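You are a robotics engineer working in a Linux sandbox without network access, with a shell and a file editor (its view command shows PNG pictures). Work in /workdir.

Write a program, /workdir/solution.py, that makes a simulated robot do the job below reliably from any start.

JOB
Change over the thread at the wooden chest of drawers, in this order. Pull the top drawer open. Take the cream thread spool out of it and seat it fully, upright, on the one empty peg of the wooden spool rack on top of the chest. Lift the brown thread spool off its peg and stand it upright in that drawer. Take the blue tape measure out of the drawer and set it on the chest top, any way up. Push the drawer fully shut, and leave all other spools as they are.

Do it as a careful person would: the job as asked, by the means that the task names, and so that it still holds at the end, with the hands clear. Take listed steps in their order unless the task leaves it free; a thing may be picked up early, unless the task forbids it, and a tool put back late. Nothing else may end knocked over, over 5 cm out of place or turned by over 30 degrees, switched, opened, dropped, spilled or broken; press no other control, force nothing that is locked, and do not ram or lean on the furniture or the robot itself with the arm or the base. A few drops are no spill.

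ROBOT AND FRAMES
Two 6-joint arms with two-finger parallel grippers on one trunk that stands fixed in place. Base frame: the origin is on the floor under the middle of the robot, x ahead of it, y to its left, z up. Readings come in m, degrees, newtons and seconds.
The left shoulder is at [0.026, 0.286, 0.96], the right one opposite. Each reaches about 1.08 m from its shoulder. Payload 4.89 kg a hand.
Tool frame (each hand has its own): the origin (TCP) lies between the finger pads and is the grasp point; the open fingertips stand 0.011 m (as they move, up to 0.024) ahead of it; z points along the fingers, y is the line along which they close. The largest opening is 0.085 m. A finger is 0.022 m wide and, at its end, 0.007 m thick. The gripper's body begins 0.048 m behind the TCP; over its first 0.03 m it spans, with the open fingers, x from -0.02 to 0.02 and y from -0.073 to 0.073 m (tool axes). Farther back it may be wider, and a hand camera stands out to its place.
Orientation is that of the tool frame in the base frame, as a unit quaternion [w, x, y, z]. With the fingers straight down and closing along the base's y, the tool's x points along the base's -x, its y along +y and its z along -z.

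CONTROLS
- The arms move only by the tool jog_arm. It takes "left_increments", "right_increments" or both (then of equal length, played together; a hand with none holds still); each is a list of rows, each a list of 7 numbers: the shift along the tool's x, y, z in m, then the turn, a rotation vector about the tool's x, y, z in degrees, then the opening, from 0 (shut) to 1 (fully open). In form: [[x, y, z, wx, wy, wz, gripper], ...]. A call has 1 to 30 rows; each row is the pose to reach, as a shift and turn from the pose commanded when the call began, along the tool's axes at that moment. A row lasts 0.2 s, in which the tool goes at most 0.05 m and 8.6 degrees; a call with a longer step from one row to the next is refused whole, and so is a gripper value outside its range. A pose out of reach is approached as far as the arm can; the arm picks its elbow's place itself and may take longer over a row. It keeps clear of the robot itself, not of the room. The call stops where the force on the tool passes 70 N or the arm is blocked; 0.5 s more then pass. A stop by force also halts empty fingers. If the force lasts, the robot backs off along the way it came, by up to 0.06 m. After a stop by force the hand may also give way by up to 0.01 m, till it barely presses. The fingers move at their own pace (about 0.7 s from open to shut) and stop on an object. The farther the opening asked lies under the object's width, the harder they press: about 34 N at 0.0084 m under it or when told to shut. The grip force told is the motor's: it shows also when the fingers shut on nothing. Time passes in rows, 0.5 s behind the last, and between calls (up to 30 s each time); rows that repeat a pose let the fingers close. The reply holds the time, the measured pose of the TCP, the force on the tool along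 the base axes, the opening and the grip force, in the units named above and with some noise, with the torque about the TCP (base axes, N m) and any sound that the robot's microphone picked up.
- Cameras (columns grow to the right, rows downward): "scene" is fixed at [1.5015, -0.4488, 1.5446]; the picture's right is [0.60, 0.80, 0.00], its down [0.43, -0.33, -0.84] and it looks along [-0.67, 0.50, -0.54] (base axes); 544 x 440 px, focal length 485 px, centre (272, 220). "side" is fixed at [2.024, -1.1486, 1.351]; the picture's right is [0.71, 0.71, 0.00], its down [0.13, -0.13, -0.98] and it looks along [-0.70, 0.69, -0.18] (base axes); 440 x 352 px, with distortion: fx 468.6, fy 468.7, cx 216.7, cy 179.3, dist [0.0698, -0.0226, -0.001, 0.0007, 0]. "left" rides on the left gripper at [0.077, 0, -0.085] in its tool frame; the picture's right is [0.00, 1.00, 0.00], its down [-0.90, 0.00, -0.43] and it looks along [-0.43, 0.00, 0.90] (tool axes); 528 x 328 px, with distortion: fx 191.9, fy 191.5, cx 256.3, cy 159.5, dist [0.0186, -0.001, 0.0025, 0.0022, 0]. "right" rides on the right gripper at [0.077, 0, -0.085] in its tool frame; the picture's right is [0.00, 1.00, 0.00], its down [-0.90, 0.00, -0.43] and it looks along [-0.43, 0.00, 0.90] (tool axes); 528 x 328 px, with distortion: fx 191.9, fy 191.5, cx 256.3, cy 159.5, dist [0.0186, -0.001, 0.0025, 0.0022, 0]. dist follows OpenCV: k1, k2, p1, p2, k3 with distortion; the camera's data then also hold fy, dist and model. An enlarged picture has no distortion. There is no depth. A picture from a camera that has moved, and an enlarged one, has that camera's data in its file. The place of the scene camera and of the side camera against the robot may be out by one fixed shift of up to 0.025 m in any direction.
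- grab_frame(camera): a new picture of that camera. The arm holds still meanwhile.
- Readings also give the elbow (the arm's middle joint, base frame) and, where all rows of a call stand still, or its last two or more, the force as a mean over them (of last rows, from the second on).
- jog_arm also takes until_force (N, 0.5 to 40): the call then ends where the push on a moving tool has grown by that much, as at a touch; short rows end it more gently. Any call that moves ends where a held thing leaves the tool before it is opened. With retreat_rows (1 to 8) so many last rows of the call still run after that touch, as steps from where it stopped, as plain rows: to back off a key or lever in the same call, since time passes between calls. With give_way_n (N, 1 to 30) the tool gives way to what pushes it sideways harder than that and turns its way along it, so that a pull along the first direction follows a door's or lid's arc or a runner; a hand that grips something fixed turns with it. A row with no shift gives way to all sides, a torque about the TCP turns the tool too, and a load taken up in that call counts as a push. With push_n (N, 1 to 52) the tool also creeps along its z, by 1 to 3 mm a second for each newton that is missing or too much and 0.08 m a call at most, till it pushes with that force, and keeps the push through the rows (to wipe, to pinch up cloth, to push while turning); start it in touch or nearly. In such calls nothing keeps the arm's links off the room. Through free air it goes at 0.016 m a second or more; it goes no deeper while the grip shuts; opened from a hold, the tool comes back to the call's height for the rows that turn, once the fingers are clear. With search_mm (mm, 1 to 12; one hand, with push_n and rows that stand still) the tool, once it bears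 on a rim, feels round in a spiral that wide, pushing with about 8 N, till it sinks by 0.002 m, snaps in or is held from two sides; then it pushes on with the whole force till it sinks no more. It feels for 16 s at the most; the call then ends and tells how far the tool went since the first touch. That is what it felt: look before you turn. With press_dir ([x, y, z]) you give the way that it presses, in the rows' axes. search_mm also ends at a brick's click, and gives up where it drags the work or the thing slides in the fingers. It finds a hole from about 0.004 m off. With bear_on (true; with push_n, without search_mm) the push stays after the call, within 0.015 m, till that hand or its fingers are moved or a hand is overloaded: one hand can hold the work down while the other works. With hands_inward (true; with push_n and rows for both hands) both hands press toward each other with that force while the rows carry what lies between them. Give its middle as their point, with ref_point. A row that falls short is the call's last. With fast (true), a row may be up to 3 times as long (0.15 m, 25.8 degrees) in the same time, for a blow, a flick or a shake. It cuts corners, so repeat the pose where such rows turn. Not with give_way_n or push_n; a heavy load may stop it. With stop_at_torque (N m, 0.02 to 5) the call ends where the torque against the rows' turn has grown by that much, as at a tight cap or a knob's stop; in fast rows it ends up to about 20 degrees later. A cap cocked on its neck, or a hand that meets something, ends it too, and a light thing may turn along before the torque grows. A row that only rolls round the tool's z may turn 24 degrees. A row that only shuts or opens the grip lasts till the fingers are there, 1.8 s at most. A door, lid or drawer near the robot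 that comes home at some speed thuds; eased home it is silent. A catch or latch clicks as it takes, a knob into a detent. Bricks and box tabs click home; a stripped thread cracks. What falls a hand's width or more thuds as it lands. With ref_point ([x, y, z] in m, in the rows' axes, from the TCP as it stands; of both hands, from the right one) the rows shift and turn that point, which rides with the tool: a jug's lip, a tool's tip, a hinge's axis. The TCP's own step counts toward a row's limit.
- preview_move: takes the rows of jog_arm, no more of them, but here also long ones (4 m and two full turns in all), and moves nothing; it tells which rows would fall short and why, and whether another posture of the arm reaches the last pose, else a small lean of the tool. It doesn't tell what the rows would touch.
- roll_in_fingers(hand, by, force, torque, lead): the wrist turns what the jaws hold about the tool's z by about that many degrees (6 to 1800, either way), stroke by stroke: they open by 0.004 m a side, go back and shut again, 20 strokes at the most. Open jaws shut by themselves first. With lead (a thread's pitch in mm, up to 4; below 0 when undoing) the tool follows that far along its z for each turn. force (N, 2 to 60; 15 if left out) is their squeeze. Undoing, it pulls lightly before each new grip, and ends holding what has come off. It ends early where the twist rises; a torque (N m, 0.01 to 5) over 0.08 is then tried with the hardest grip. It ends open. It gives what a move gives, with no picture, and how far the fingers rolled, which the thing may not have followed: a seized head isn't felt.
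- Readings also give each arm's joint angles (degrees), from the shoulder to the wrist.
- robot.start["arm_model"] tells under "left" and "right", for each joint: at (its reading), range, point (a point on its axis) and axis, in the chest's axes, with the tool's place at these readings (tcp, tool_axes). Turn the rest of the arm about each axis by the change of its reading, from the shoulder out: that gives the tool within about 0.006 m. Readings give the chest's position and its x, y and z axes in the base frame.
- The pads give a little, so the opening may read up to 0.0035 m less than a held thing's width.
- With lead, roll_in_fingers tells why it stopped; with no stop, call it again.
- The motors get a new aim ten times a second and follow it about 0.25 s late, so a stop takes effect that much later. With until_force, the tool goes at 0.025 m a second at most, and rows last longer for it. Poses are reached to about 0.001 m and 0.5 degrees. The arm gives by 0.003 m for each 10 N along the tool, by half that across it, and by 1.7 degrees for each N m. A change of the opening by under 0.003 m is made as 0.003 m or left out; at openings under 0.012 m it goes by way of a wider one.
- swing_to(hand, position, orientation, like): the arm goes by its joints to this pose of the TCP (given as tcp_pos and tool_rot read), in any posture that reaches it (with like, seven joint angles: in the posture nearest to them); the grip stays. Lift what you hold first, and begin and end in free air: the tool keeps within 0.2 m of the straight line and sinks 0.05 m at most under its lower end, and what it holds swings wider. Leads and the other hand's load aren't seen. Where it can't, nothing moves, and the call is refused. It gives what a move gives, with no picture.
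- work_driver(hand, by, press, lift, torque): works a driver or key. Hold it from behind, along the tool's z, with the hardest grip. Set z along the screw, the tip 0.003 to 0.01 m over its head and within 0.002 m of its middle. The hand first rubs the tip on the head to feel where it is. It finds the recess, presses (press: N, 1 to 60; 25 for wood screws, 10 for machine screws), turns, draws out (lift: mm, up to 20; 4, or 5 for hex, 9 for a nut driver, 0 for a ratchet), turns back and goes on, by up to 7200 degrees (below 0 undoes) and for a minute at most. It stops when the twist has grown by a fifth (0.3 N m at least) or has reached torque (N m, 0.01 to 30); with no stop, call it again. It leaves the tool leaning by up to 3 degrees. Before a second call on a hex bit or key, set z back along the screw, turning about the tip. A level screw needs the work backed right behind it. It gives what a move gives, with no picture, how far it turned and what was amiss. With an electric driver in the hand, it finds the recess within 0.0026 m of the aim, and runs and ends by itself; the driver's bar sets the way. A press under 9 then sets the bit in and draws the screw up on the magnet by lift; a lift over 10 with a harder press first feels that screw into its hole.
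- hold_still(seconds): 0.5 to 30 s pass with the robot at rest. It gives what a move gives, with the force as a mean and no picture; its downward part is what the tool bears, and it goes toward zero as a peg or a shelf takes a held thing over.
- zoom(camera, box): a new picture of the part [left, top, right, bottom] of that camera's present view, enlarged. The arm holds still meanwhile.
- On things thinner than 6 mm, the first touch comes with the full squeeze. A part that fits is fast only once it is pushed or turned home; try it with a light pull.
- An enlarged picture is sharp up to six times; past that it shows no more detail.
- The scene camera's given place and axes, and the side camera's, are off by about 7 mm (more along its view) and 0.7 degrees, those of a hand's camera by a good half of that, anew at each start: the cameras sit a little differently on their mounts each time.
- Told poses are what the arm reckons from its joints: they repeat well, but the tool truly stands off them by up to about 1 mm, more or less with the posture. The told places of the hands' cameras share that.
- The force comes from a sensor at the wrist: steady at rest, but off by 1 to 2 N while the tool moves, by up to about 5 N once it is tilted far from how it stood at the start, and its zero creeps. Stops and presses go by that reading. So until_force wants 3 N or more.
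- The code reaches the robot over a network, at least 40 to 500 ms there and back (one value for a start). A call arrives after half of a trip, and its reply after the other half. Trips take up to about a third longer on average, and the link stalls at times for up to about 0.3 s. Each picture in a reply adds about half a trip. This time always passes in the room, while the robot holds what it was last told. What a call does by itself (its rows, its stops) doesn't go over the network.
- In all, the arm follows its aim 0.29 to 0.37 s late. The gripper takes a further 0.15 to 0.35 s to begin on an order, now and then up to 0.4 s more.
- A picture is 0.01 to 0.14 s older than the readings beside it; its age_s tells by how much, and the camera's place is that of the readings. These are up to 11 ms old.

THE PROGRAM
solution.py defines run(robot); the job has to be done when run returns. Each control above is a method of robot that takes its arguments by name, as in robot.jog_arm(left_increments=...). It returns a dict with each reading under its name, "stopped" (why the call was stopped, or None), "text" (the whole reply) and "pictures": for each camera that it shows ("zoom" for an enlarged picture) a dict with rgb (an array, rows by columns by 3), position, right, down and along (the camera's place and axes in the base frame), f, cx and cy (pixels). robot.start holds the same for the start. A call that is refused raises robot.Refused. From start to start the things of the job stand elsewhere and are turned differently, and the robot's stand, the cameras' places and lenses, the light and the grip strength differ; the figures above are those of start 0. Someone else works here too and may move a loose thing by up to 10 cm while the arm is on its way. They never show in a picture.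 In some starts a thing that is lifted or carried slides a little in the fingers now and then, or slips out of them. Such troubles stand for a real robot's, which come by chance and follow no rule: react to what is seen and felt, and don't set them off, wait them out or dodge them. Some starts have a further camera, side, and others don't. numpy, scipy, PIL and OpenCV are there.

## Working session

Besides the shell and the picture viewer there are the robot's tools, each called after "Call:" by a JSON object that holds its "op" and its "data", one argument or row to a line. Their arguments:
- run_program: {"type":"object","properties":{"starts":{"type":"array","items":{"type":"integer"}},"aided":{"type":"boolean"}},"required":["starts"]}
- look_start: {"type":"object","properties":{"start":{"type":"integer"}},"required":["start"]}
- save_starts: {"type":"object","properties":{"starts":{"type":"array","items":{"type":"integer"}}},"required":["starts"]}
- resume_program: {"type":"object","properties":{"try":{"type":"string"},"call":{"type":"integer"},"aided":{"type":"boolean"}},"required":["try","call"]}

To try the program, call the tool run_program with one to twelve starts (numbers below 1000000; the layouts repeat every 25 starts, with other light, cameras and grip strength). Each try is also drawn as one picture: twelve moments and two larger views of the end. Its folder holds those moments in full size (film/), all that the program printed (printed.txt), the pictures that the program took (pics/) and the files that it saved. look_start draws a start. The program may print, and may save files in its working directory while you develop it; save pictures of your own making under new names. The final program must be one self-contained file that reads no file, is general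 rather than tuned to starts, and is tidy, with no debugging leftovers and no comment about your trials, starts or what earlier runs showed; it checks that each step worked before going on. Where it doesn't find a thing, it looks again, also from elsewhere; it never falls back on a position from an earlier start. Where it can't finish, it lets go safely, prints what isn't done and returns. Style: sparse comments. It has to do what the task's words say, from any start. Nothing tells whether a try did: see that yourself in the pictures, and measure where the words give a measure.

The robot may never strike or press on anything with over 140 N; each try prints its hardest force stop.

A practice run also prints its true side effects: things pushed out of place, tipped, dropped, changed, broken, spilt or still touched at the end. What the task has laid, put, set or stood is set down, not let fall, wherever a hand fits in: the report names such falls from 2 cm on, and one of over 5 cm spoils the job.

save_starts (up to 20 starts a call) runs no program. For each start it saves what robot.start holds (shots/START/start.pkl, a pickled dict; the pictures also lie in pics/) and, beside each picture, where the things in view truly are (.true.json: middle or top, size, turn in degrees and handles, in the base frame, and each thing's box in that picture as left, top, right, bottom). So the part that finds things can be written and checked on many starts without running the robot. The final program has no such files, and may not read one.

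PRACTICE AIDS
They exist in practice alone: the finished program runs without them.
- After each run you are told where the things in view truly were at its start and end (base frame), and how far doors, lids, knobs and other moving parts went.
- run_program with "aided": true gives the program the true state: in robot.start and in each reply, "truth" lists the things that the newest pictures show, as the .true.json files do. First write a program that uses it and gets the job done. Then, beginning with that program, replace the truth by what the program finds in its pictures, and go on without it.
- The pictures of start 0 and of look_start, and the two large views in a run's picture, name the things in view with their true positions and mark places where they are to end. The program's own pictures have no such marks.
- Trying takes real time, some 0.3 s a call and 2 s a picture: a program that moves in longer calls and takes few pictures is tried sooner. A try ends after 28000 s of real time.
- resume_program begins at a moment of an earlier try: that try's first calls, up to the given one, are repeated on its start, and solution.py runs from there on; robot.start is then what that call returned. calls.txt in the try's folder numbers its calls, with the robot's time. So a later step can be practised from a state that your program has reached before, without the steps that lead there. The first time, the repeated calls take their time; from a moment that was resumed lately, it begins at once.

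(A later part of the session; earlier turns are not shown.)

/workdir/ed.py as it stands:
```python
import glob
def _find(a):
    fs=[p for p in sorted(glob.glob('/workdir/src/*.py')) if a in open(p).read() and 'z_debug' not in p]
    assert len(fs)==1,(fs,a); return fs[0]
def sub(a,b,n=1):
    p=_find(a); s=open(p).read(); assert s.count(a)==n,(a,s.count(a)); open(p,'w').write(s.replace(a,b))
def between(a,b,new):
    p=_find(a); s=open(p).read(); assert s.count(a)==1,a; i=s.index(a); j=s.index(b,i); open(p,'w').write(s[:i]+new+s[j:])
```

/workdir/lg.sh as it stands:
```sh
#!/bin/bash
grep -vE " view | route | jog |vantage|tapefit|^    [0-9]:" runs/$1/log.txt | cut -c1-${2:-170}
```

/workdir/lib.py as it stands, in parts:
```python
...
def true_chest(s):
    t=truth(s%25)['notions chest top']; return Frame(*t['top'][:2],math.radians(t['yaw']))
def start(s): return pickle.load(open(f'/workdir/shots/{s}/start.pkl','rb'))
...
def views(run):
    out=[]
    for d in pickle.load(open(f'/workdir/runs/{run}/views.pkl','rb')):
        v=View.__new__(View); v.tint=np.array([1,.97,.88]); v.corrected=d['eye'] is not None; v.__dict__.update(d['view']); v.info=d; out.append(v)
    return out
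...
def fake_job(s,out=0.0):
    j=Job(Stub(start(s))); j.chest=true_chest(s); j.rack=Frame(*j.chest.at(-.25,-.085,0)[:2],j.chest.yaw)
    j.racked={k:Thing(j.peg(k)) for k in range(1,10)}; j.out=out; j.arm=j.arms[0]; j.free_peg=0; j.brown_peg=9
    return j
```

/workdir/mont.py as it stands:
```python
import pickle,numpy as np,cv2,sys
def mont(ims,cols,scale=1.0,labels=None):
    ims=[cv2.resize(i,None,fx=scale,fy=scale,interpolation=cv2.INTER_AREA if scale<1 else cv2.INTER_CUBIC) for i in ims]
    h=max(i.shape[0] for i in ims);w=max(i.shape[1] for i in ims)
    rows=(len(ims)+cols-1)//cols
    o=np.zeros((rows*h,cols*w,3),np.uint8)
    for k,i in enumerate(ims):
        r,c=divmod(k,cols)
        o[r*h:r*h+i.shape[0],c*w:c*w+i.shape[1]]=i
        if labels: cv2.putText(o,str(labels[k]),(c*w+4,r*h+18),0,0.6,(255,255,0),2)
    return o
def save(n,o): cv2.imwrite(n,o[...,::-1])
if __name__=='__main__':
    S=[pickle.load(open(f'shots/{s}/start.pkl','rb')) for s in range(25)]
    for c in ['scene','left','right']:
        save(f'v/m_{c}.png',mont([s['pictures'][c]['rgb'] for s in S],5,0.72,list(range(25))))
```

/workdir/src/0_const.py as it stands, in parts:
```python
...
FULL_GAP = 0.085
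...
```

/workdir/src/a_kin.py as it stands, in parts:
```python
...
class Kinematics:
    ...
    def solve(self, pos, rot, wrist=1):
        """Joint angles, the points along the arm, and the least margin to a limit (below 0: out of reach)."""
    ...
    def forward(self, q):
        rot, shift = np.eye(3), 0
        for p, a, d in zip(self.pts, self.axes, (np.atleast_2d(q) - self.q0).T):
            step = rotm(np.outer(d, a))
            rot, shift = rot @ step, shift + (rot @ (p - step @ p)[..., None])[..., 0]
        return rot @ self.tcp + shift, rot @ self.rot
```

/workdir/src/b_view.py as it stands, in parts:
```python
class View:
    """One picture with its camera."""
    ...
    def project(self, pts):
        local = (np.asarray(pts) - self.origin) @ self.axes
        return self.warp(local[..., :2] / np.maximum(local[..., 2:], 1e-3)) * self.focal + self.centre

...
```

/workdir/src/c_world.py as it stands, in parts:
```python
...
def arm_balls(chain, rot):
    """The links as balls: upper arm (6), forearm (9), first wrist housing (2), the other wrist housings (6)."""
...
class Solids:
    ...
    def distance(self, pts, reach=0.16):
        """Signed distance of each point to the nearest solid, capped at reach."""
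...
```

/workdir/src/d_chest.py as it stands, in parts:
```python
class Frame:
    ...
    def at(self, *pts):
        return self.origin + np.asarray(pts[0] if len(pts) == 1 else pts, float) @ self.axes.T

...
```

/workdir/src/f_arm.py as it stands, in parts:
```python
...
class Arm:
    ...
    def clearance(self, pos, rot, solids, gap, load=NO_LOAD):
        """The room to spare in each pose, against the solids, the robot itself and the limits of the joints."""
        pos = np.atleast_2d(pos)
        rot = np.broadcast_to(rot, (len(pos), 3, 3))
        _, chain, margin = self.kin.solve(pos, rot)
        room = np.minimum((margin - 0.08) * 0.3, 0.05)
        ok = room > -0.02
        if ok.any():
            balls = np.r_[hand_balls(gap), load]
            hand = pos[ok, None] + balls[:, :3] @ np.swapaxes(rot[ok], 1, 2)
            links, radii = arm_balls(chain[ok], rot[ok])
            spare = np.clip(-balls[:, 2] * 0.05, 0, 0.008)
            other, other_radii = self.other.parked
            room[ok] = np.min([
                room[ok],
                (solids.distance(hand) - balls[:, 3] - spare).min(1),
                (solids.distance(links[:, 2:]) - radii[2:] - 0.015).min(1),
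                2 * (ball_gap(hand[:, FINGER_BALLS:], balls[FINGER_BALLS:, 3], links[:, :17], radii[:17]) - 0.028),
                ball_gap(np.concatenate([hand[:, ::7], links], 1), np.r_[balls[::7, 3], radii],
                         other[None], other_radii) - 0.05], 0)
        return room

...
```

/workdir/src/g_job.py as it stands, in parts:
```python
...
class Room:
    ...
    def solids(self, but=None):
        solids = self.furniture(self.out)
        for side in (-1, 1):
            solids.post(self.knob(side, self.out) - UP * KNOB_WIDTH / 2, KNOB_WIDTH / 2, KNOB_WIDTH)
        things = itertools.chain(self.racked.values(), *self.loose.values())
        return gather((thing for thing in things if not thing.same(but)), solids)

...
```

Call:
{"op": "run_program", "data": {
  "starts": [114,118,123,124,125,126,127,128,129,130,131,132]
}}

```text
start 114: the program ran to its end; ended at 295 s after 98 calls; force stops 0; side effects: none; picture: runs/029_start114/film.png
truly, at the start (base frame, m): top notions chest drawer middle [0.797, 0.051, 0.81], slid to 0.0 (shut 0.0, open 0.343); free peg top [0.904, 0.33, 0.962], turned -135.0 degrees; thread spool middle [1.019, 0.151, 0.989], turned -135.0 degrees; notions chest top top [0.845, 0.004, 0.95], turned -135.0 degrees; measuring jug middle [0.704, -0.138, 1.022], turned -135.0 degrees
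truly, at the end (base frame, m): top notions chest drawer middle [0.797, 0.051, 0.81], slid to 0.0 (shut 0.0, open 0.343); thread spool middle [0.904, 0.331, 0.989], turned -91.0 degrees; free peg top [0.904, 0.33, 0.962], turned -135.0 degrees; thread spool middle [0.821, -0.059, 0.796], turned 105.0 degrees; tape measure middle [0.834, 0.226, 0.983], turned 15.0 degrees; notions chest top top [0.845, 0.004, 0.95], turned -135.0 degrees; measuring jug middle [0.704, -0.138, 1.022], turned -135.0 degrees
truly, parts that move: top notions chest drawer slides from 0 (shut) to 343 (open) mm: 0 at the start, 0 to 343 on the way, 0 at the end; second notions chest drawer slides from 0 (shut) to 343 (open) mm: 0 at the start, 0 to 0 on the way, 0 at the end
Done.

start 118: the program ran to its end; ended at 276 s after 113 calls; force stops 0; side effects: none; picture: runs/029_start118/film.png
truly, at the start (base frame, m): top notions chest drawer middle [0.9, 0.228, 0.81], slid to 0.0 (shut 0.0, open 0.343); free peg top [0.627, 0.106, 0.962], turned 0.0 degrees; thread spool middle [0.673, 0.314, 0.989], turned 0.0 degrees; notions chest top top [0.9, 0.295, 0.95], turned 0.0 degrees; thread spool middle [0.627, 0.158, 0.989], turned 0.0 degrees; thread spool middle [0.627, 0.21, 0.989], turned 0.0 degrees; thread spool middle [0.627, 0.262, 0.989], turned 0.0 degrees; thread spool middle [0.673, 0.158, 0.989], turned 0.0 degrees; thread spool middle [0.627, 0.314, 0.989], turned 0.0 degrees; thread spool middle [0.673, 0.21, 0.989], turned 0.0 degrees; thread spool middle [0.673, 0.106, 0.989], turned 0.0 degrees; spool rack middle [0.65, 0.21, 0.975], turned 0.0 degrees; thread spool middle [0.673, 0.262, 0.989], turned 0.0 degrees
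truly, at the end (base frame, m): top notions chest drawer middle [0.9, 0.228, 0.81], slid to 0.0 (shut 0.0, open 0.343); thread spool middle [0.626, 0.106, 0.989], turned -177.0 degrees; free peg top [0.627, 0.106, 0.962], turned 0.0 degrees; thread spool middle [0.64, 0.222, 0.796], turned -64.0 degrees; tape measure middle [0.559, 0.129, 0.983], turned 120.0 degrees; notions chest top top [0.9, 0.295, 0.95], turned 0.0 degrees; thread spool middle [0.627, 0.158, 0.989], turned 0.0 degrees; thread spool middle [0.627, 0.21, 0.989], turned 0.0 degrees; thread spool middle [0.627, 0.262, 0.989], turned 0.0 degrees; thread spool middle [0.673, 0.158, 0.989], turned 0.0 degrees; thread spool middle [0.627, 0.314, 0.989], turned 0.0 degrees; thread spool middle [0.673, 0.21, 0.989], turned 0.0 degrees; thread spool middle [0.673, 0.106, 0.989], turned 0.0 degrees; spool rack middle [0.65, 0.21, 0.975], turned 0.0 degrees; thread spool middle [0.673, 0.262, 0.989], turned 0.0 degrees
truly, parts that move: top notions chest drawer slides from 0 (shut) to 343 (open) mm: 0 at the start, 0 to 343 on the way, 0 at the end; second notions chest drawer slides from 0 (shut) to 343 (open) mm: 0 at the start, 0 to 0 on the way, 0 at the end
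Done.

start 123: the program ran to its end; ended at 321 s after 119 calls; force stops 0; side effects: none; picture: runs/029_start123/film.png
truly, at the start (base frame, m): top notions chest drawer middle [0.9, 0.228, 0.81], slid to 0.0 (shut 0.0, open 0.343); free peg top [0.627, 0.106, 0.962], turned 0.0 degrees; thread spool middle [0.673, 0.314, 0.989], turned 0.0 degrees; notions chest top top [0.9, 0.295, 0.95], turned 0.0 degrees; thread spool middle [0.627, 0.21, 0.989], turned 0.0 degrees; thread spool middle [0.627, 0.158, 0.989], turned 0.0 degrees; thread spool middle [0.627, 0.262, 0.989], turned 0.0 degrees; thread spool middle [0.627, 0.314, 0.989], turned 0.0 degrees; thread spool middle [0.673, 0.21, 0.989], turned 0.0 degrees; thread spool middle [0.673, 0.158, 0.989], turned 0.0 degrees; thread spool middle [0.673, 0.262, 0.989], turned 0.0 degrees; spool rack middle [0.65, 0.21, 0.975], turned 0.0 degrees; thread spool middle [0.673, 0.106, 0.989], turned 0.0 degrees
truly, at the end (base frame, m): top notions chest drawer middle [0.9, 0.228, 0.81], slid to 0.0 (shut 0.0, open 0.343); thread spool middle [0.627, 0.106, 0.989], turned -92.0 degrees; free peg top [0.627, 0.106, 0.962], turned 0.0 degrees; thread spool middle [0.741, 0.302, 0.796], turned -34.0 degrees; tape measure middle [0.791, 0.12, 0.983], turned -90.0 degrees; notions chest top top [0.9, 0.295, 0.95], turned 0.0 degrees; thread spool middle [0.627, 0.21, 0.989], turned 0.0 degrees; thread spool middle [0.627, 0.158, 0.989], turned 0.0 degrees; thread spool middle [0.627, 0.262, 0.989], turned 0.0 degrees; thread spool middle [0.627, 0.314, 0.989], turned 0.0 degrees; thread spool middle [0.673, 0.21, 0.989], turned 0.0 degrees; thread spool middle [0.673, 0.158, 0.989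], turned 0.0 degrees; thread spool middle [0.673, 0.262, 0.989], turned 0.0 degrees; spool rack middle [0.65, 0.21, 0.975], turned 0.0 degrees; thread spool middle [0.673, 0.106, 0.989], turned 0.0 degrees
truly, parts that move: top notions chest drawer slides from 0 (shut) to 343 (open) mm: 0 at the start, 0 to 343 on the way, 0 at the end; second notions chest drawer slides from 0 (shut) to 343 (open) mm: 0 at the start, 0 to 0 on the way, 0 at the end
Done.

start 124: the program ran to its end; ended at 291 s after 139 calls; force stops 0; side effects: spool cream was dragged, not carried; picture: runs/029_start124/film.png
truly, at the start (base frame, m): top notions chest drawer middle [0.4, -0.828, 0.81], slid to 0.0 (shut 0.0, open 0.343); free peg top [0.673, -0.706, 0.962], turned -180.0 degrees; thread spool middle [0.627, -0.914, 0.989], turned -180.0 degrees; notions chest top top [0.4, -0.895, 0.95], turned -180.0 degrees
truly, at the end (base frame, m): top notions chest drawer middle [0.4, -0.756, 0.81], slid to 0.0719 (shut 0.0, open 0.343); thread spool middle [0.668, -0.677, 0.796], turned 36.0 degrees; free peg top [0.673, -0.706, 0.962], turned -180.0 degrees; thread spool middle [0.627, -0.914, 0.989], turned -180.0 degrees; notions chest top top [0.4, -0.895, 0.95], turned -180.0 degrees
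truly, parts that move: top notions chest drawer slides from 0 (shut) to 343 (open) mm: 0 at the start, 0 to 119.3 on the way, 71.9 at the end; second notions chest drawer slides from 0 (shut) to 343 (open) mm: 0 at the start, 0 to 0 on the way, 0 at the end
seat cream: it is out of the hands' reach
seat cream: it is out of the hands' reach
seat cream: it is out of the hands' reach
seat cream: it is out of the hands' reach
seat cream: it is out of the hands' reach
seat cream: it is out of the hands' reach
Not done: seat the cream spool; stand the brown spool in the drawer; set the tape measure on the top; put right what a fall may have upset in the drawer; shut the drawer

start 125: the program ran to its end; ended at 404 s after 144 calls; force stops 0; side effects: none; picture: runs/029_start125/film.png
truly, at the start (base frame, m): top notions chest drawer middle [0.95, 0.228, 0.81], slid to 0.0 (shut 0.0, open 0.343); free peg top [0.677, 0.106, 0.962], turned 0.0 degrees; thread spool middle [0.723, 0.314, 0.989], turned 0.0 degrees; notions chest top top [0.95, 0.295, 0.95], turned 0.0 degrees; thread spool middle [0.677, 0.21, 0.989], turned 0.0 degrees; thread spool middle [0.677, 0.262, 0.989], turned 0.0 degrees; thread spool middle [0.677, 0.158, 0.989], turned 0.0 degrees; thread spool middle [0.677, 0.314, 0.989], turned 0.0 degrees; thread spool middle [0.723, 0.21, 0.989], turned 0.0 degrees; thread spool middle [0.723, 0.262, 0.989], turned 0.0 degrees; thread spool middle [0.723, 0.158, 0.989], turned 0.0 degrees; spool rack middle [0.7, 0.21, 0.975], turned 0.0 degrees; thread spool middle [0.723, 0.106, 0.989], turned 0.0 degrees
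truly, at the end (base frame, m): top notions chest drawer middle [0.95, 0.228, 0.81], slid to 0.0 (shut 0.0, open 0.343); thread spool middle [0.677, 0.106, 0.989], turned -52.0 degrees; free peg top [0.677, 0.106, 0.962], turned 0.0 degrees; thread spool middle [0.651, 0.242, 0.796], turned -65.0 degrees; tape measure middle [0.61, 0.131, 0.983], turned -165.0 degrees; notions chest top top [0.95, 0.295, 0.95], turned 0.0 degrees; thread spool middle [0.677, 0.21, 0.989], turned 0.0 degrees; thread spool middle [0.677, 0.262, 0.989], turned 0.0 degrees; thread spool middle [0.677, 0.158, 0.989], turned 0.0 degrees; thread spool middle [0.677, 0.314, 0.989], turned 0.0 degrees; thread spool middle [0.723, 0.21, 0.989], turned 0.0 degrees; thread spool middle [0.723, 0.262, 0.989], turned 0.0 degrees; thread spool middle [0.723, 0.158, 0.989], turned 0.0 degrees; spool rack middle [0.7, 0.21, 0.975], turned 0.0 degrees; thread spool middle [0.723, 0.106, 0.989], turned 0.0 degrees
truly, parts that move: top notions chest drawer slides from 0 (shut) to 343 (open) mm: 0 at the start, 0 to 343 on the way, 0 at the end; second notions chest drawer slides from 0 (shut) to 343 (open) mm: 0 at the start, 0 to 0 on the way, 0 at the end
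seat cream: the right arm was stopped: stopped in row 7 (right hand): the held thing left the tool; the commanded pose is now the measured one
Done.

start 126: the program ran to its end; ended at 376 s after 123 calls; force stops 0; side effects: none; picture: runs/029_start126/film.png
truly, at the start (base frame, m): top notions chest drawer middle [0.797, 0.051, 0.81], slid to 0.0 (shut 0.0, open 0.343); free peg top [0.904, 0.33, 0.962], turned -135.0 degrees; thread spool middle [1.019, 0.151, 0.989], turned -135.0 degrees; notions chest top top [0.845, 0.004, 0.95], turned -135.0 degrees; measuring jug middle [0.704, -0.138, 1.022], turned -135.0 degrees; fabric offcut middle [0.847, 0.012, 0.951], its own corners [[1.019, -0.011, 0.95], [0.847, 0.175, 0.952], [0.692, 0.04, 0.951], [0.864, -0.145, 0.955]], 100% lying open
truly, at the end (base frame, m): top notions chest drawer middle [0.797, 0.051, 0.81], slid to -0.0 (shut 0.0, open 0.343); thread spool middle [0.903, 0.331, 0.989], turned 180.0 degrees; free peg top [0.904, 0.33, 0.962], turned -135.0 degrees; thread spool middle [0.82, -0.059, 0.796], turned 105.0 degrees; tape measure middle [0.833, 0.227, 0.983], turned 135.0 degrees; notions chest top top [0.845, 0.004, 0.95], turned -135.0 degrees; measuring jug middle [0.704, -0.138, 1.022], turned -135.0 degrees; fabric offcut middle [0.847, 0.012, 0.951], its own corners [[1.019, -0.011, 0.95], [0.847, 0.175, 0.952], [0.692, 0.04, 0.951], [0.864, -0.145, 0.955]], 100% lying open
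truly, parts that move: top notions chest drawer slides from 0 (shut) to 343 (open) mm: 0 at the start, 0 to 343 on the way, -0 at the end; second notions chest drawer slides from 0 (shut) to 343 (open) mm: 0 at the start, 0 to 0 on the way, 0 at the end
seat cream: the left arm was stopped: stopped in row 6 (left hand): the held thing left the tool; the commanded pose is now the measured one
Done.

start 127: the program ran to its end; ended at 263 s after 97 calls; force stops 0; side effects: none; picture: runs/029_start127/film.png
truly, at the start (base frame, m): top notions chest drawer middle [0.797, 0.051, 0.81], slid to 0.0 (shut 0.0, open 0.343); free peg top [0.904, 0.33, 0.962], turned -135.0 degrees; thread spool middle [1.019, 0.151, 0.989], turned -135.0 degrees; notions chest top top [0.845, 0.004, 0.95], turned -135.0 degrees; measuring jug middle [0.704, -0.138, 1.022], turned -135.0 degrees
truly, at the end (base frame, m): top notions chest drawer middle [0.797, 0.051, 0.81], slid to -0.0 (shut 0.0, open 0.343); thread spool middle [0.905, 0.33, 0.989], turned -28.0 degrees; free peg top [0.904, 0.33, 0.962], turned -135.0 degrees; thread spool middle [0.821, -0.058, 0.796], turned 105.0 degrees; tape measure middle [0.833, 0.225, 0.983], turned 30.0 degrees; notions chest top top [0.845, 0.004, 0.95], turned -135.0 degrees; measuring jug middle [0.704, -0.138, 1.022], turned -135.0 degrees
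truly, parts that move: top notions chest drawer slides from 0 (shut) to 343 (open) mm: 0 at the start, 0 to 343 on the way, -0 at the end; second notions chest drawer slides from 0 (shut) to 343 (open) mm: 0 at the start, 0 to 0 on the way, 0 at the end
Done.

start 128: the program ran to its end; ended at 413 s after 156 calls; force stops 0; side effects: none; picture: runs/029_start128/film.png
truly, at the start (base frame, m): top notions chest drawer middle [0.797, 0.051, 0.81], slid to 0.0 (shut 0.0, open 0.343); free peg top [0.904, 0.33, 0.962], turned -135.0 degrees; thread spool middle [1.019, 0.151, 0.989], turned -135.0 degrees; notions chest top top [0.845, 0.004, 0.95], turned -135.0 degrees; measuring jug middle [0.704, -0.138, 1.022], turned -135.0 degrees
truly, at the end (base frame, m): top notions chest drawer middle [0.797, 0.051, 0.81], slid to 0.0 (shut 0.0, open 0.343); thread spool middle [0.905, 0.33, 0.989], turned -13.0 degrees; free peg top [0.904, 0.33, 0.962], turned -135.0 degrees; thread spool middle [0.777, -0.102, 0.796], turned 151.0 degrees; tape measure middle [0.62, 0.013, 0.983], turned 90.0 degrees; notions chest top top [0.845, 0.004, 0.95], turned -135.0 degrees; measuring jug middle [0.704, -0.138, 1.022], turned -135.0 degrees
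truly, parts that move: top notions chest drawer slides from 0 (shut) to 343 (open) mm: 0 at the start, 0 to 343 on the way, 0 at the end; second notions chest drawer slides from 0 (shut) to 343 (open) mm: 0 at the start, 0 to 0 on the way, 0 at the end
stow brown: the left arm was stopped: stopped in row 5 (left hand): the held thing left the tool; the commanded pose is now the measured one
stow brown: the fingers missed it
Done.

start 129: the program ran to its end; ended at 280 s after 103 calls; force stops 0; side effects: none; picture: runs/029_start129/film.png
truly, at the start (base frame, m): top notions chest drawer middle [0.797, 0.051, 0.81], slid to -0.0 (shut 0.0, open 0.343); free peg top [0.904, 0.33, 0.962], turned -135.0 degrees; thread spool middle [1.019, 0.151, 0.989], turned -135.0 degrees; notions chest top top [0.845, 0.004, 0.95], turned -135.0 degrees; measuring jug middle [0.704, -0.138, 1.022], turned -135.0 degrees
truly, at the end (base frame, m): top notions chest drawer middle [0.797, 0.051, 0.81], slid to -0.0 (shut 0.0, open 0.343); thread spool middle [0.904, 0.329, 0.989], turned -163.0 degrees; free peg top [0.905, 0.33, 0.962], turned -135.0 degrees; thread spool middle [0.806, -0.073, 0.796], turned 105.0 degrees; tape measure middle [0.832, 0.225, 0.983], turned -120.0 degrees; notions chest top top [0.845, 0.004, 0.95], turned -135.0 degrees; measuring jug middle [0.704, -0.138, 1.022], turned -135.0 degrees
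truly, parts that move: top notions chest drawer slides from 0 (shut) to 343 (open) mm: -0 at the start, -0 to 343 on the way, -0 at the end; second notions chest drawer slides from 0 (shut) to 343 (open) mm: 0 at the start, 0 to 0 on the way, 0 at the end
Done.

start 130: the program ran to its end; ended at 289 s after 115 calls; force stops 0; side effects: none; picture: runs/029_start130/film.png
truly, at the start (base frame, m): top notions chest drawer middle [1.0, 0.228, 0.81], slid to 0.0 (shut 0.0, open 0.343); free peg top [0.727, 0.106, 0.962], turned 0.0 degrees; thread spool middle [0.773, 0.314, 0.989], turned 0.0 degrees; notions chest top top [1.0, 0.295, 0.95], turned 0.0 degrees; thread spool middle [0.727, 0.21, 0.989], turned 0.0 degrees; thread spool middle [0.727, 0.262, 0.989], turned 0.0 degrees; thread spool middle [0.727, 0.158, 0.989], turned 0.0 degrees; thread spool middle [0.727, 0.314, 0.989], turned 0.0 degrees; thread spool middle [0.773, 0.21, 0.989], turned 0.0 degrees; thread spool middle [0.773, 0.262, 0.989], turned 0.0 degrees; thread spool middle [0.773, 0.158, 0.989], turned 0.0 degrees; spool rack middle [0.75, 0.21, 0.975], turned 0.0 degrees; thread spool middle [0.773, 0.106, 0.989], turned 0.0 degrees
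truly, at the end (base frame, m): top notions chest drawer middle [1.0, 0.228, 0.81], slid to 0.0 (shut 0.0, open 0.343); thread spool middle [0.727, 0.107, 0.989], turned -103.0 degrees; free peg top [0.727, 0.106, 0.962], turned 0.0 degrees; thread spool middle [0.701, 0.367, 0.796], turned 169.0 degrees; tape measure middle [0.659, 0.131, 0.983], turned -120.0 degrees; notions chest top top [1.0, 0.295, 0.95], turned 0.0 degrees; thread spool middle [0.727, 0.21, 0.989], turned 0.0 degrees; thread spool middle [0.727, 0.262, 0.989], turned 0.0 degrees; thread spool middle [0.727, 0.158, 0.989], turned 0.0 degrees; thread spool middle [0.727, 0.314, 0.989], turned 0.0 degrees; thread spool middle [0.773, 0.21, 0.989], turned 0.0 degrees; thread spool middle [0.773, 0.262, 0.989], turned 0.0 degrees; thread spool middle [0.773, 0.158, 0.989], turned 0.0 degrees; spool rack middle [0.75, 0.21, 0.975], turned 0.0 degrees; thread spool middle [0.773, 0.106, 0.989], turned 0.0 degrees
truly, parts that move: top notions chest drawer slides from 0 (shut) to 343 (open) mm: 0 at the start, 0 to 343 on the way, 0 at the end; second notions chest drawer slides from 0 (shut) to 343 (open) mm: 0 at the start, 0 to 0 on the way, 0 at the end
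Done.

start 131: the program ran to its end; ended at 254 s after 98 calls; force stops 0; side effects: none; picture: runs/029_start131/film.png
truly, at the start (base frame, m): top notions chest drawer middle [0.797, 0.051, 0.81], slid to 0.0 (shut 0.0, open 0.343); free peg top [0.904, 0.33, 0.962], turned -135.0 degrees; thread spool middle [1.019, 0.151, 0.989], turned -135.0 degrees; notions chest top top [0.845, 0.004, 0.95], turned -135.0 degrees; measuring jug middle [0.704, -0.138, 1.022], turned -135.0 degrees
truly, at the end (base frame, m): top notions chest drawer middle [0.797, 0.051, 0.81], slid to 0.0 (shut 0.0, open 0.343); thread spool middle [0.905, 0.331, 0.989], turned -139.0 degrees; free peg top [0.904, 0.33, 0.962], turned -135.0 degrees; thread spool middle [0.821, -0.056, 0.796], turned 106.0 degrees; tape measure middle [0.835, 0.227, 0.983], turned 105.0 degrees; notions chest top top [0.845, 0.004, 0.95], turned -135.0 degrees; measuring jug middle [0.704, -0.138, 1.022], turned -135.0 degrees
truly, parts that move: top notions chest drawer slides from 0 (shut) to 343 (open) mm: 0 at the start, 0 to 343 on the way, 0 at the end; second notions chest drawer slides from 0 (shut) to 343 (open) mm: 0 at the start, 0 to 0 on the way, 0 at the end
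Done.

start 132: the program ran to its end; ended at 248 s after 97 calls; force stops 0; side effects: none; picture: runs/029_start132/film.png
truly, at the start (base frame, m): top notions chest drawer middle [0.797, 0.051, 0.81], slid to 0.0 (shut 0.0, open 0.343); free peg top [0.904, 0.33, 0.962], turned -135.0 degrees; thread spool middle [1.019, 0.151, 0.989], turned -135.0 degrees; notions chest top top [0.845, 0.004, 0.95], turned -135.0 degrees; measuring jug middle [0.704, -0.138, 1.022], turned -135.0 degrees
truly, at the end (base frame, m): top notions chest drawer middle [0.797, 0.051, 0.81], slid to 0.0 (shut 0.0, open 0.343); thread spool middle [0.905, 0.33, 0.989], turned 8.0 degrees; free peg top [0.904, 0.33, 0.962], turned -135.0 degrees; thread spool middle [0.82, -0.058, 0.796], turned 89.0 degrees; tape measure middle [0.833, 0.225, 0.983], turned 15.0 degrees; notions chest top top [0.845, 0.004, 0.95], turned -135.0 degrees; measuring jug middle [0.704, -0.138, 1.022], turned -135.0 degrees
truly, parts that move: top notions chest drawer slides from 0 (shut) to 343 (open) mm: 0 at the start, 0 to 343 on the way, 0 at the end; second notions chest drawer slides from 0 (shut) to 343 (open) mm: 0 at the start, 0 to 0 on the way, 0 at the end
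Done.
```

```bash
cd /workdir; cut -c1-170 runs/029_start124/log.txt | grep -v " view " | grep -vE "^    [0-9]:" | sed -n 1,75p
```

```text
[1 0 10] rough F(0.4181,-0.8873,180.00) F(0.6683,-0.8051,179.94)
[1 0 10] vantage right [ 0.   -0.2   1.45] 5.7671
[1 0 10]  route right 1 [0.0321 0.0376] 0.0250
[2 9 21]  jog right 19 [ 0.4119 -0.6737  1.3362] [ 1.7 -1.3  0.2] 0.0853 {} None
[5 9 28] overview F(0.3931,-0.8998,180.00) F(0.6492,-0.8124,180.14)
[5 9 28] vantage right [-0.0477 -0.0869  1.262 ] 9.7082
[5 9 28]  route right 1 [0.0375 0.05  ] 0.0250
[6 15 36]  jog right 23 [ 0.4525 -0.7283  1.2005] [-0.3 -1.7  2.5] 0.0853 {} None
[7 21 43]  jog right 23 [ 0.4545 -0.8073  1.1482] [-0.1 -3.9  4.3] 0.0853 {} None
[9 21 48] calibrated right None
[9 21 48] vantage right [-0.2617 -0.089   1.262 ] 16.9687
[9 21 48]  route right 1 [0.05   0.0444] 0.0250
[10 25 54]  jog right 16 [ 0.5734 -0.8285  1.1652] [-1.1 -1.2  2.1] 0.0853 {} None
[11 29 59]  jog right 16 [ 0.7198 -0.7831  1.1707] [-0.1  0.1 -0.6] 0.0853 {} None
[13 29 63] calibrated right None
[13 29 63] vantage right [-0.2575 -0.0899  1.262 ] 13.1018
[13 29 63]  route right 1 [0.0443 0.05  ] 0.0250
[14 35 70]  jog right 17 [ 0.6545 -0.8084  1.1799] [ 0.1 -0.1 -0.1] 0.0853 {} None
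[15 39 76]  jog right 17 [ 0.5814 -0.8096  1.1712] [ 0.5 -0.6  0.6] 0.0853 {} None
[17 39 81] calibrated right [-0.0009  0.0031  0.0022  0.0012 -0.0026 -0.0009]
[17 39 81] rack F(0.6502,-0.8096,180.22) [0.8569 0.8304 0.7251] 
[17 39 82] chest F(0.3993,-0.8944,180.28) 1.0000 0.9300
[17 39 82] pegs {0} 9 0.0988 0.1865
[17 39 82] knob [  -inf   -inf -8.773   -inf] right -1 [-0.2418  0.6645 -0.7071]
[18 43 86]  jog right 1 [ 0.5814 -0.8096  1.1713] [ 0.6 -0.3  0.5] 0.0605 {} None
[18 43 87]  route right 2 [0.05   0.0175] 0.0250
[19 50 95]  jog right 24 [ 0.6916 -0.6162  1.0996] [ 0.2 -1.6  1.2] 0.0605 {} None
[20 55 103]  jog right 24 [ 0.5798 -0.5954  0.8875] [ 2.6 -1.9 -0.2] 0.0605 {} None
[21 55 105] knob offset -0.0010
[22 59 111]  jog right 6 [ 0.5996 -0.6485  0.8307] [ 2.2 -2.1  0. ] 0.0601 {'until_force': 8} None
[23 61 114]  jog right 1 [ 0.598  -0.6487  0.8309] [-4.3 -3.6  0.6] 0.0363 {} None
[24 67 130]  jog right 23 [ 0.5976 -0.5286  0.8312] [  0.8 -15.2   1.5] 0.0363 {'until_force': 30, 'give_way_n': 10} None
[24 67 130] slid 0.1201
[25 69 136]  jog right 1 [ 0.5976 -0.5285  0.8312] [ 2.5 -2.5 -0.2] 0.0595 {} None
[26 71 139]  jog right 8 [ 0.5792 -0.4708  0.8874] [ 2.5 -2.1 -0.5] 0.0595 {} None
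[26 71 139] vantage right [-0.14   -0.2641  1.169 ] 1.4020
[27 73 141]  jog right 1 [ 0.5792 -0.4707  0.8875] [ 2.7 -2.2 -0.4] 0.0853 {} None
[27 73 142]  route right 2 [0.0098 0.0458] 0.0250
[28 76 146]  jog right 10 [ 0.5112 -0.5654  1.0785] [ 0.7 -0.1 -0.3] 0.0853 {} None
[30 76 149] hidden 0.6818 1.0000
[30 76 149] vantage right [ 0.07   -0.2641  1.169 ] 4.1242
[30 76 149]  route right 1 [0.0457 0.0488] 0.0250
[31 80 155]  jog right 15 [ 0.4371 -0.6444  1.0773] [0.3 0.5 0.2] 0.0853 {} None
[32 84 161]  jog right 15 [ 0.3549 -0.6948  1.0777] [0.  0.5 0.1] 0.0853 {} None
[34 84 163] hidden 0.6818 0.7105
[34 84 163] vantage right [ 0.28   -0.2641  1.169 ] 3.4243
[34 84 163]  route right 1 [0.0487 0.0496] 0.0250
[35 87 168]  jog right 12 [ 0.0693 -0.68    1.0795] [ 0.2 -0.4  0.5] 0.0853 {} None
[37 87 171] hidden 0.6818 0.6938
[37 87 171] vantage right [-0.3135 -0.2641  1.169 ] 2.5459
[37 87 172]  route right 2 [0.0495 0.05  ] 0.0250
[38 92 179]  jog right 19 [ 0.6419 -0.6325  1.0748] [-0.2 -0.8  0.6] 0.0853 {} None
[39 94 181]  jog right 3 [ 0.6419 -0.6301  1.0787] [ 0.  -0.5  0.1] 0.0853 {} None
[41 94 183] hidden 0.6818 0.6890
[41 94 185] survey 
    T([ 0.6676 -0.634   0.769 ],h0.0550,c[0.74 0.68 0.53])
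[41 94 187] TROUBLE it is out of the hands' reach 
[41 94 187] vantage right [-0.2513 -0.0835  1.262 ] 8.4170
[41 94 187]  route right 1 [0.05 0.05] 0.0250
[42 100 196]  jog right 7 [ 0.606  -0.8096  1.1561] [ 0.4 -1.6  1.7] 0.0853 {} None
[44 100 199] vantage right [-0.0425  0.1243  1.262 ] 11.3335
[44 100 199]  route right 1 [0.05 0.05] 0.0250
[45 104 203]  jog right 11 [ 0.4819 -1.0014  1.1561] [ 0.2 -4.5  4.9] 0.0853 {} None
[47 104 208] rack F(0.6501,-0.8101,180.18) [0.8279 0.7958 0.6955] 
[47 104 208] vantage right [-0.07   -0.2641  1.169 ] 2.3731
[47 104 208]  route right 1 [0.05 0.05] 0.0250
[48 108 214]  jog right 14 [ 0.4687 -0.6738  1.0635] [-0.7  0.1  0.7] 0.0853 {} None
[50 108 217] hidden 0.7871 1.0000
[50 108 217] vantage right [-0.28   -0.2641  1.169 ] 3.6352
[50 108 217]  route right 1 [0.05   0.0453] 0.0250
[51 113 223]  jog right 17 [ 0.5584 -0.6364  1.0657] [-0.8  0.3  0.2] 0.0853 {} None
[52 117 229]  jog right 17 [ 0.6508 -0.5648  1.0787] [ 0.1 -0.3 -0.1] 0.0853 {} None
[54 117 231] hidden 0.6842 0.7919
[54 117 231] vantage right [ 0.14   -0.2641  1.169 ] 2.8306
[54 117 231]  route right 1 [0.0452 0.0444] 0.0250
```

View /workdir/runs/029_start124/film.png

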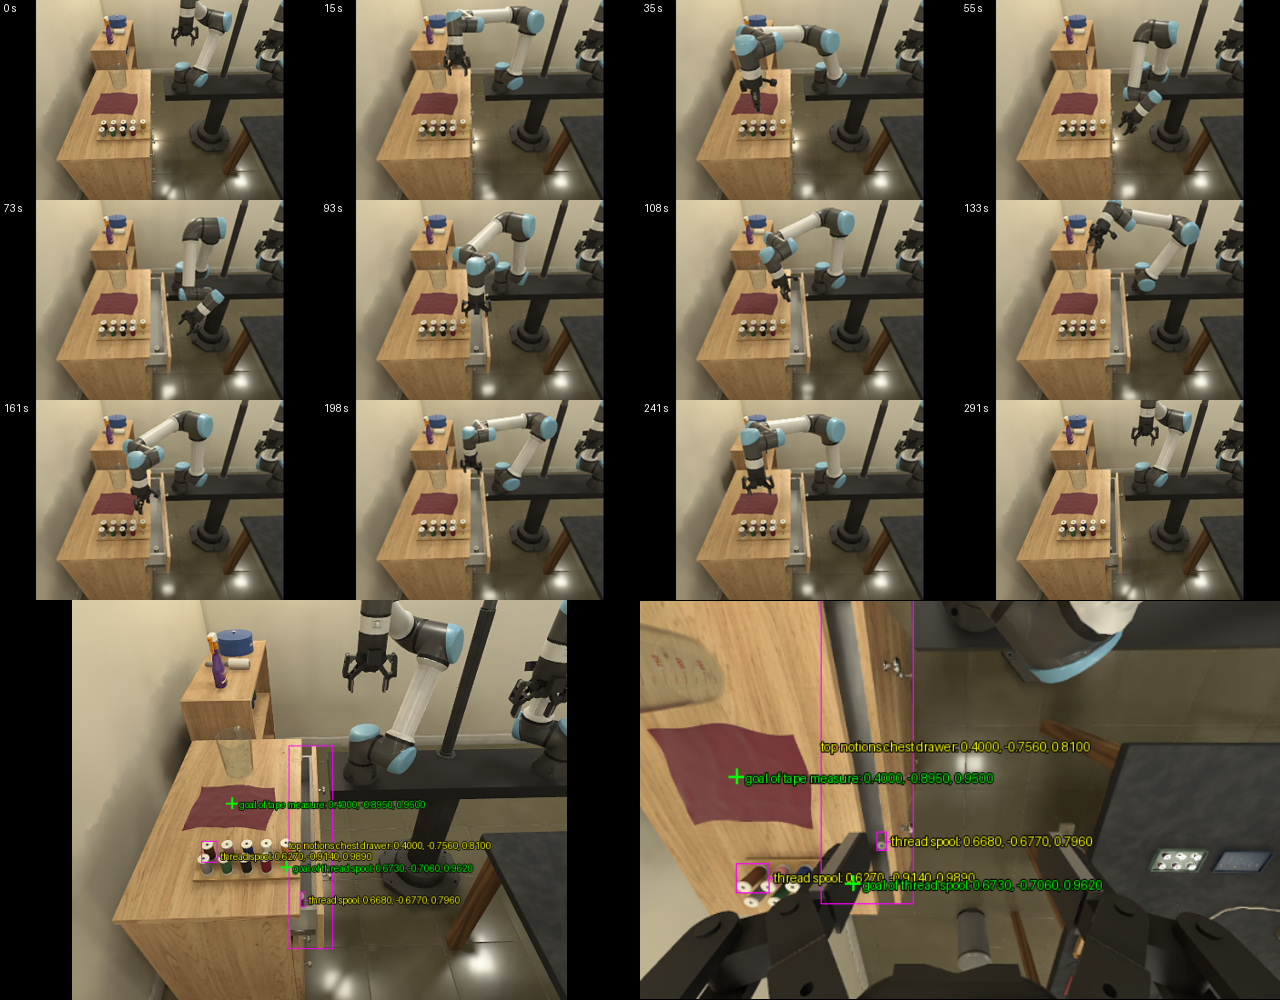

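```bash
cd /workdir; cat > t70.py <<'E'
from lib import *
j=fake_job(24,0.12); arm=j.arms[1]; V=views('029_start124'); S=j.solids()
last=None
for k,v in enumerate(V):
    q,ch,_=arm.kin.solve(v.info['pos'],v.info['rot'])
    if last is not None and np.allclose(last,q,atol=.01): continue
    last=q
    links,radii=arm_balls(ch,v.info['rot'][None])
    print(k,np.degrees(q[0][:2]).round(0),links[0,0].round(3),(S.distance(links)[0]-radii)[:3].round(3))
for s in (0,1,18):
    j=fake_job(s,0.343)
    for arm in j.arms:
        q=np.tile(arm.joints,(35,1)); q[:,0]=np.radians(np.arange(-170,175,10)); p,r=arm.kin.forward(q); links,radii=arm_balls(arm.kin.solve(p,r)[1],r)
        print(s,arm.name,(j.solids().distance(links[:,:1])-radii[:1]).min())
E
python3 t70.py
```

```text
0 [-47. -22.] [ 0.161 -0.326  0.96 ] [0.085 0.1   0.105]
3 [-79.   1.] [ 0.196 -0.394  0.96 ] [0.085 0.1   0.105]
5 [-38.  44.] [ 0.144 -0.311  0.96 ] [0.085 0.1   0.105]
7 [-50.  18.] [ 0.166 -0.331  0.96 ] [0.085 0.1   0.105]
9 [-19.  23.] [ 0.105 -0.289  0.96 ] [0.085 0.1   0.105]
10 [-33.  -6.] [ 0.135 -0.304  0.96 ] [0.085 0.1   0.105]
12 [-63. -12.] [ 0.183 -0.356  0.96 ] [0.085 0.1   0.105]
14 [-120.  -36.] [ 0.179 -0.49   0.96 ] [0.004 0.094 0.105]
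16 [-34.  13.] [ 0.136 -0.305  0.96 ] [0.085 0.1   0.105]
18 [-53.  14.] [ 0.17  -0.337  0.96 ] [0.085 0.1   0.105]
20 [-83.  30.] [ 0.197 -0.403  0.96 ] [0.085 0.099 0.105]
22 [-54.   4.] [ 0.172 -0.339  0.96 ] [0.085 0.1   0.105]
24 [-25.  13.] [ 0.119 -0.295  0.96 ] [0.085 0.1   0.105]
26 [-58. -22.] [ 0.178 -0.348  0.96 ] [0.085 0.1   0.105]
28 [-100.  -34.] [ 0.196 -0.443  0.96 ] [0.047 0.1   0.105]
30 [-82. -15.] [ 0.197 -0.4    0.96 ] [0.085 0.1   0.105]
32 [-61. -28.] [ 0.181 -0.353  0.96 ] [0.085 0.1   0.105]
34 [-41. -22.] [ 0.151 -0.317  0.96 ] [0.085 0.1   0.105]
36 [-43.  12.] [ 0.154 -0.319  0.96 ] [0.085 0.1   0.105]
38 [-82. -13.] [ 0.197 -0.4    0.96 ] [0.085 0.1   0.105]
40 [-85. -20.] [ 0.198 -0.409  0.96 ] [0.081 0.1   0.105]
42 [-79.   1.] [ 0.196 -0.394  0.96 ] [0.085 0.1   0.105]
44 [-87.  17.] [ 0.198 -0.412  0.96 ] [0.078 0.1   0.105]
46 [-59.  -7.] [ 0.178 -0.348  0.96 ] [0.085 0.1   0.105]
48 [-28.   3.] [ 0.126 -0.299  0.96 ] [0.085 0.1   0.105]
50 [-74. -27.] [ 0.192 -0.381  0.96 ] [0.085 0.1   0.105]
52 [-85. -25.] [ 0.197 -0.407  0.96 ] [0.083 0.1   0.105]
54 [-77.  -8.] [ 0.195 -0.389  0.96 ] [0.085 0.1   0.105]
56 [-86.  33.] [ 0.198 -0.411  0.96 ] [0.079 0.088 0.105]
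58 [-44.  16.] [ 0.157 -0.321  0.96 ] [0.085 0.1   0.105]
60 [-47. -27.] [ 0.161 -0.326  0.96 ] [0.085 0.1   0.105]
62 [-78. -35.] [ 0.195 -0.39   0.96 ] [0.085 0.1   0.105]
64 [-43.  19.] [ 0.153 -0.318  0.96 ] [0.085 0.1   0.105]
66 [-50.  18.] [ 0.166 -0.332  0.96 ] [0.085 0.1   0.105]
68 [-83.  36.] [ 0.197 -0.404  0.96 ] [0.085 0.089 0.105]
70 [-48.   4.] [ 0.163 -0.328  0.96 ] [0.085 0.1   0.105]
72 [-72. -19.] [ 0.192 -0.378  0.96 ] [0.085 0.1   0.105]
74 [-78. -25.] [ 0.195 -0.39   0.96 ] [0.085 0.1   0.105]
76 [-138.  -69.] [ 0.152 -0.523  0.96 ] [-0.024  0.051  0.105]
0 left 0.018992434442043307
0 right 0.08499999642372132
1 left 0.0832450419664383
1 right -0.18243243247270585
18 left 0.019046138226985934
18 right 0.08499999642372132
```

```bash
cd /workdir; cat > e12.py <<'E'
from ed import *
sub('(solids.distance(links[:, 2:]) - radii[2:] - 0.015).min(1)','(solids.distance(links) - radii - 0.015).min(1)')
E
python3 e12.py; cat > t71.py <<'E'
from lib import *
for s in range(25):
    out=[]
    for o in (0,0.343 if s!=24 else 0.12):
        j=fake_job(s,o)
        for arm in j.arms:
            out.append(arm.clearance(*arm.home,j.solids(),FULL_GAP)[0])
            q=np.tile(arm.joints,(35,1)); pan=np.arange(-170,175,10); q[:,0]=np.radians(pan); p,r=arm.kin.forward(q); links,radii=arm_balls(arm.kin.solve(p,r)[1],r)
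            d=(j.solids().distance(links[:,:1])-radii[:1])[:,0]-0.015
            if o and s in(0,1,18,24): print('   ',s,arm.name,'tight pans',pan[d<0.025])
    print(s,np.round(out,3))
E
python3 t71.py; ./lg.sh 029_start128 | sed -n 14,70p
```

```text
    0 left tight pans [-170 -160 -150  150  160  170]
    0 right tight pans []
0 [0.049 0.049 0.049 0.049]
    1 left tight pans []
    1 right tight pans [-170 -160 -150 -140 -130 -120 -110 -100  -90  -80  -70  -60  -50  -40  -30  -20  -10  100  110  120  130  140  150  160  170]
1 [ 0.049 -0.024  0.049 -0.024]
2 [ 0.049 -0.014  0.049 -0.014]
3 [ 0.049 -0.015  0.049 -0.015]
4 [ 0.048 -0.024  0.048 -0.024]
5 [0.048 0.048 0.048 0.048]
6 [ 0.048 -0.017  0.048 -0.017]
7 [ 0.049 -0.02   0.049 -0.02 ]
8 [0.049 0.048 0.049 0.048]
9 [ 0.048 -0.017  0.048 -0.017]
10 [ 0.049 -0.012  0.049 -0.012]
11 [0.048 0.049 0.048 0.049]
12 [ 0.048 -0.03   0.048 -0.03 ]
13 [0.048 0.048 0.048 0.048]
14 [ 0.049 -0.019  0.049 -0.019]
15 [ 0.049 -0.012  0.049 -0.012]
16 [ 0.048 -0.02   0.048 -0.02 ]
17 [ 0.049 -0.016  0.049 -0.016]
    18 left tight pans [-170 -160 -150  150  160  170]
    18 right tight pans []
18 [0.049 0.049 0.049 0.049]
19 [0.048 0.048 0.048 0.048]
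20 [ 0.048 -0.021  0.048 -0.021]
21 [0.048 0.049 0.048 0.049]
22 [ 0.048 -0.021  0.048 -0.021]
23 [0.048 0.049 0.048 0.049]
    24 left tight pans []
    24 right tight pans [-170 -160 -150 -140 -130 -120 -110  120  130  140  150  160  170]
24 [0.049 0.048 0.049 0.046]
[38 99 195] hidden 0.0000 0.0478
[38 99 207] survey 
    T([0.7049 0.4266 0.769 ],h0.0423,c[0.56 0.33 0.17])
    T([0.6341 0.3558 0.769 ],h0.0424,c[0.31 0.23 0.4 ])
    T([0.5633 0.2851 0.769 ],h0.0420,c[0.64 0.54 0.23])
    T([0.4924 0.2144 0.769 ],h0.0417,c[0.25 0.39 0.39])
    T([0.4213 0.1434 0.769 ],h0.0414,c[0.63 0.41 0.48])
    T([0.6913 0.3693 0.769 ],h0.0535,c[0.58 0.54 0.44])
    T([0.7815 0.345  0.769 ],h0.0670,yaw112.9)
[38 99 216] plan -10.5520 left -5 [0.0012 0.     0.0189] [-0.0868 -0.0076 -0.9962] False
[41 120 248] again T([0.6913 0.3693 0.769 ],h0.0540,c[0.75 0.69 0.55]) T([0.6918 0.37   0.769 ],h0.0540,c[0.75 0.69 0.55])
[45 128 264] gripped 0.0284 [ 0.7 -0.6  0.6] [ 0.0004 -0.0001  0.0002]
[46 131 272] bring [-0.2746 -0.1879  0.962 ] -4.7139 [-0.0714  0.05   -0.9962]
[48 135 284] rack again F(0.9618,0.2388,224.92) F(0.9631,0.2396,224.96) [5 6 2 7 8 4 9] 6
[51 144 303] lowered [0.0001 0.0003 0.0002] [0.7 0.1 0.7]
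[60 158 334] rack F(0.9616,0.2391,224.97) [0.8037 0.7728 0.7325] 
[60 158 334] seated [ 0.0004 -0.0004  0.    ]
[60 158 337] plan -10.6777 left -35 [0.0115 0.     0.0284] [-0.4058  0.4053 -0.8192] False
[63 170 350] again T([1.0188 0.1494 0.962 ],h0.0540,c[0.28 0.18 0.12]) T([1.0201 0.1498 0.962 ],h0.0540,c[0.28 0.18 0.12])
[66 176 361] gripped 0.0293 [2.  0.1 0.8] [ 0.0001  0.0001 -0.0003]
[67 178 366] bring [ 0.06   -0.3155  0.769 ] 1.9435 [ 0.554   0.1485 -0.8192]
[70 187 386] TROUBLE the left arm was stopped: stopped in row 5 (left hand): the held thing left the tool; the commanded pose is now the measured one 
[81 208 419] rack F(0.9626,0.2391,225.01) [0.8037 0.767  0.7325] 
[84 212 426] hidden 0.1507 1.0000
[87 217 433] hidden 0.0096 0.1722
[90 221 441] hidden 0.0000 0.1029
[90 221 447] survey 
    T([0.7051 0.4264 0.769 ],h0.0413,c[0.56 0.34 0.25])
    T([0.6341 0.3554 0.769 ],h0.0413,c[0.31 0.23 0.39])
    T([0.5632 0.2844 0.769 ],h0.0411,c[0.66 0.56 0.24])
    T([0.4922 0.2135 0.769 ],h0.0410,c[0.17 0.34 0.35])
    T([0.5777 0.1814 0.769 ],h0.0520,c[0.3  0.2  0.14])
    T([0.421  0.1423 0.769 ],h0.0403,c[0.57 0.37 0.43])
    T([0.7818 0.3447 0.769 ],h0.0670,yaw112.3)
[90 221 454] plan -2.6486 left 10 [-0.0024  0.      0.0188] [ 0.1631  0.0595 -0.9848] False
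[93 238 472] again T([0.5777 0.1814 0.769 ],h0.0540,c[0.31 0.19 0.12]) T([0.5779 0.1828 0.769 ],h0.0540,c[0.31 0.19 0.12])
[97 246 482] gripped 0.0165 [0.1 0.2 0.9] [ 0.     -0.0001  0.0002]
[97 246 482] TROUBLE the fingers missed it 
[106 262 506] rack F(0.9618,0.2389,225.02) [0.8134 0.7785 0.7325] 
[109 270 516] hidden 0.2129 1.0000
[112 273 523] hidden 0.0837 0.2919
[115 280 533] hidden 0.0000 0.1124
[115 280 543] survey 
    T([0.7049 0.4262 0.769 ],h0.0428,c[0.6  0.36 0.24])
    T([0.6342 0.3554 0.769 ],h0.0431,c[0.3  0.22 0.39])
    T([0.5634 0.2848 0.769 ],h0.0425,c[0.67 0.56 0.27])
    T([0.4925 0.214  0.769 ],h0.0424,c[0.22 0.39 0.4 ])
    T([0.4216 0.1435 0.769 ],h0.0424,c[0.62 0.4  0.46])
    T([0.5127 0.1493 0.769 ],h0.0533,c[0.28 0.19 0.14])
    T([0.7815 0.3446 0.769 ],h0.0670,yaw112.6)
[115 280 554] plan -2.7447 left 10 [-0.0024  0.      0.0188] [ 0.0869 -0.1503 -0.9848] False
[118 304 579] again T([0.5127 0.1493 0.769 ],h0.0540,c[0.31 0.19 0.12]) T([0.5138 0.1496 0.769 ],h0.0540,c[0.31 0.19 0.12])
[122 312 590] gripped 0.0293 [ 0.  -1.3  1. ] [-0.0001  0.0005 -0.0001]
[123 315 597] bring [ 0.12   -0.3155  0.769 ] 2.1591 [ 0.1677  0.0449 -0.9848]
[127 325 616] lowered [0.0002 0.0004 0.0001] [ 0.1 -0.8  1.7]
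[130 330 624] placed T([0.5353 0.14   0.769 ],h0.0540,c[0.31 0.19 0.12]) T([0.5351 0.1404 0.769 ],h0.0540,c[0.31 0.19 0.12])
[130 330 631] plan 0.6198 left 30 [-0.0078  0.      0.0214] [ 0.1901  0.4624 -0.866 ] False
```

```bash
cd /workdir; cat > t72.py <<'E'
from lib import *
ims=[]
for s,cam in ((24,'scene'),(114,'scene'),(9,'scene'),(114,'right'),(1,'side'),(0,'side')):
    v=View(start(s)['pictures'][cam]); T=true_chest(s); k=1.3; im=cv2.resize(v.rgb,None,fx=k,fy=k).copy()
    for vv,col in ((-0.225,(255,0,0)),(-0.1,(0,255,0)),(0.0,(0,0,255)),(0.1,(255,255,0))):
        for u in np.arange(0.4,1.6,0.04):
            px=(v.project(T.at(u,vv,0))+.5)*k; cv2.circle(im,px.round().astype(int).tolist(),1,col,-1)
    ims.append(cv2.resize(im,(600,480)))
cv2.imwrite('v/a.png',np.vstack([np.hstack(ims[:3]),np.hstack(ims[3:])])[...,::-1])
E
python3 t72.py
```

```text
(no output)
```

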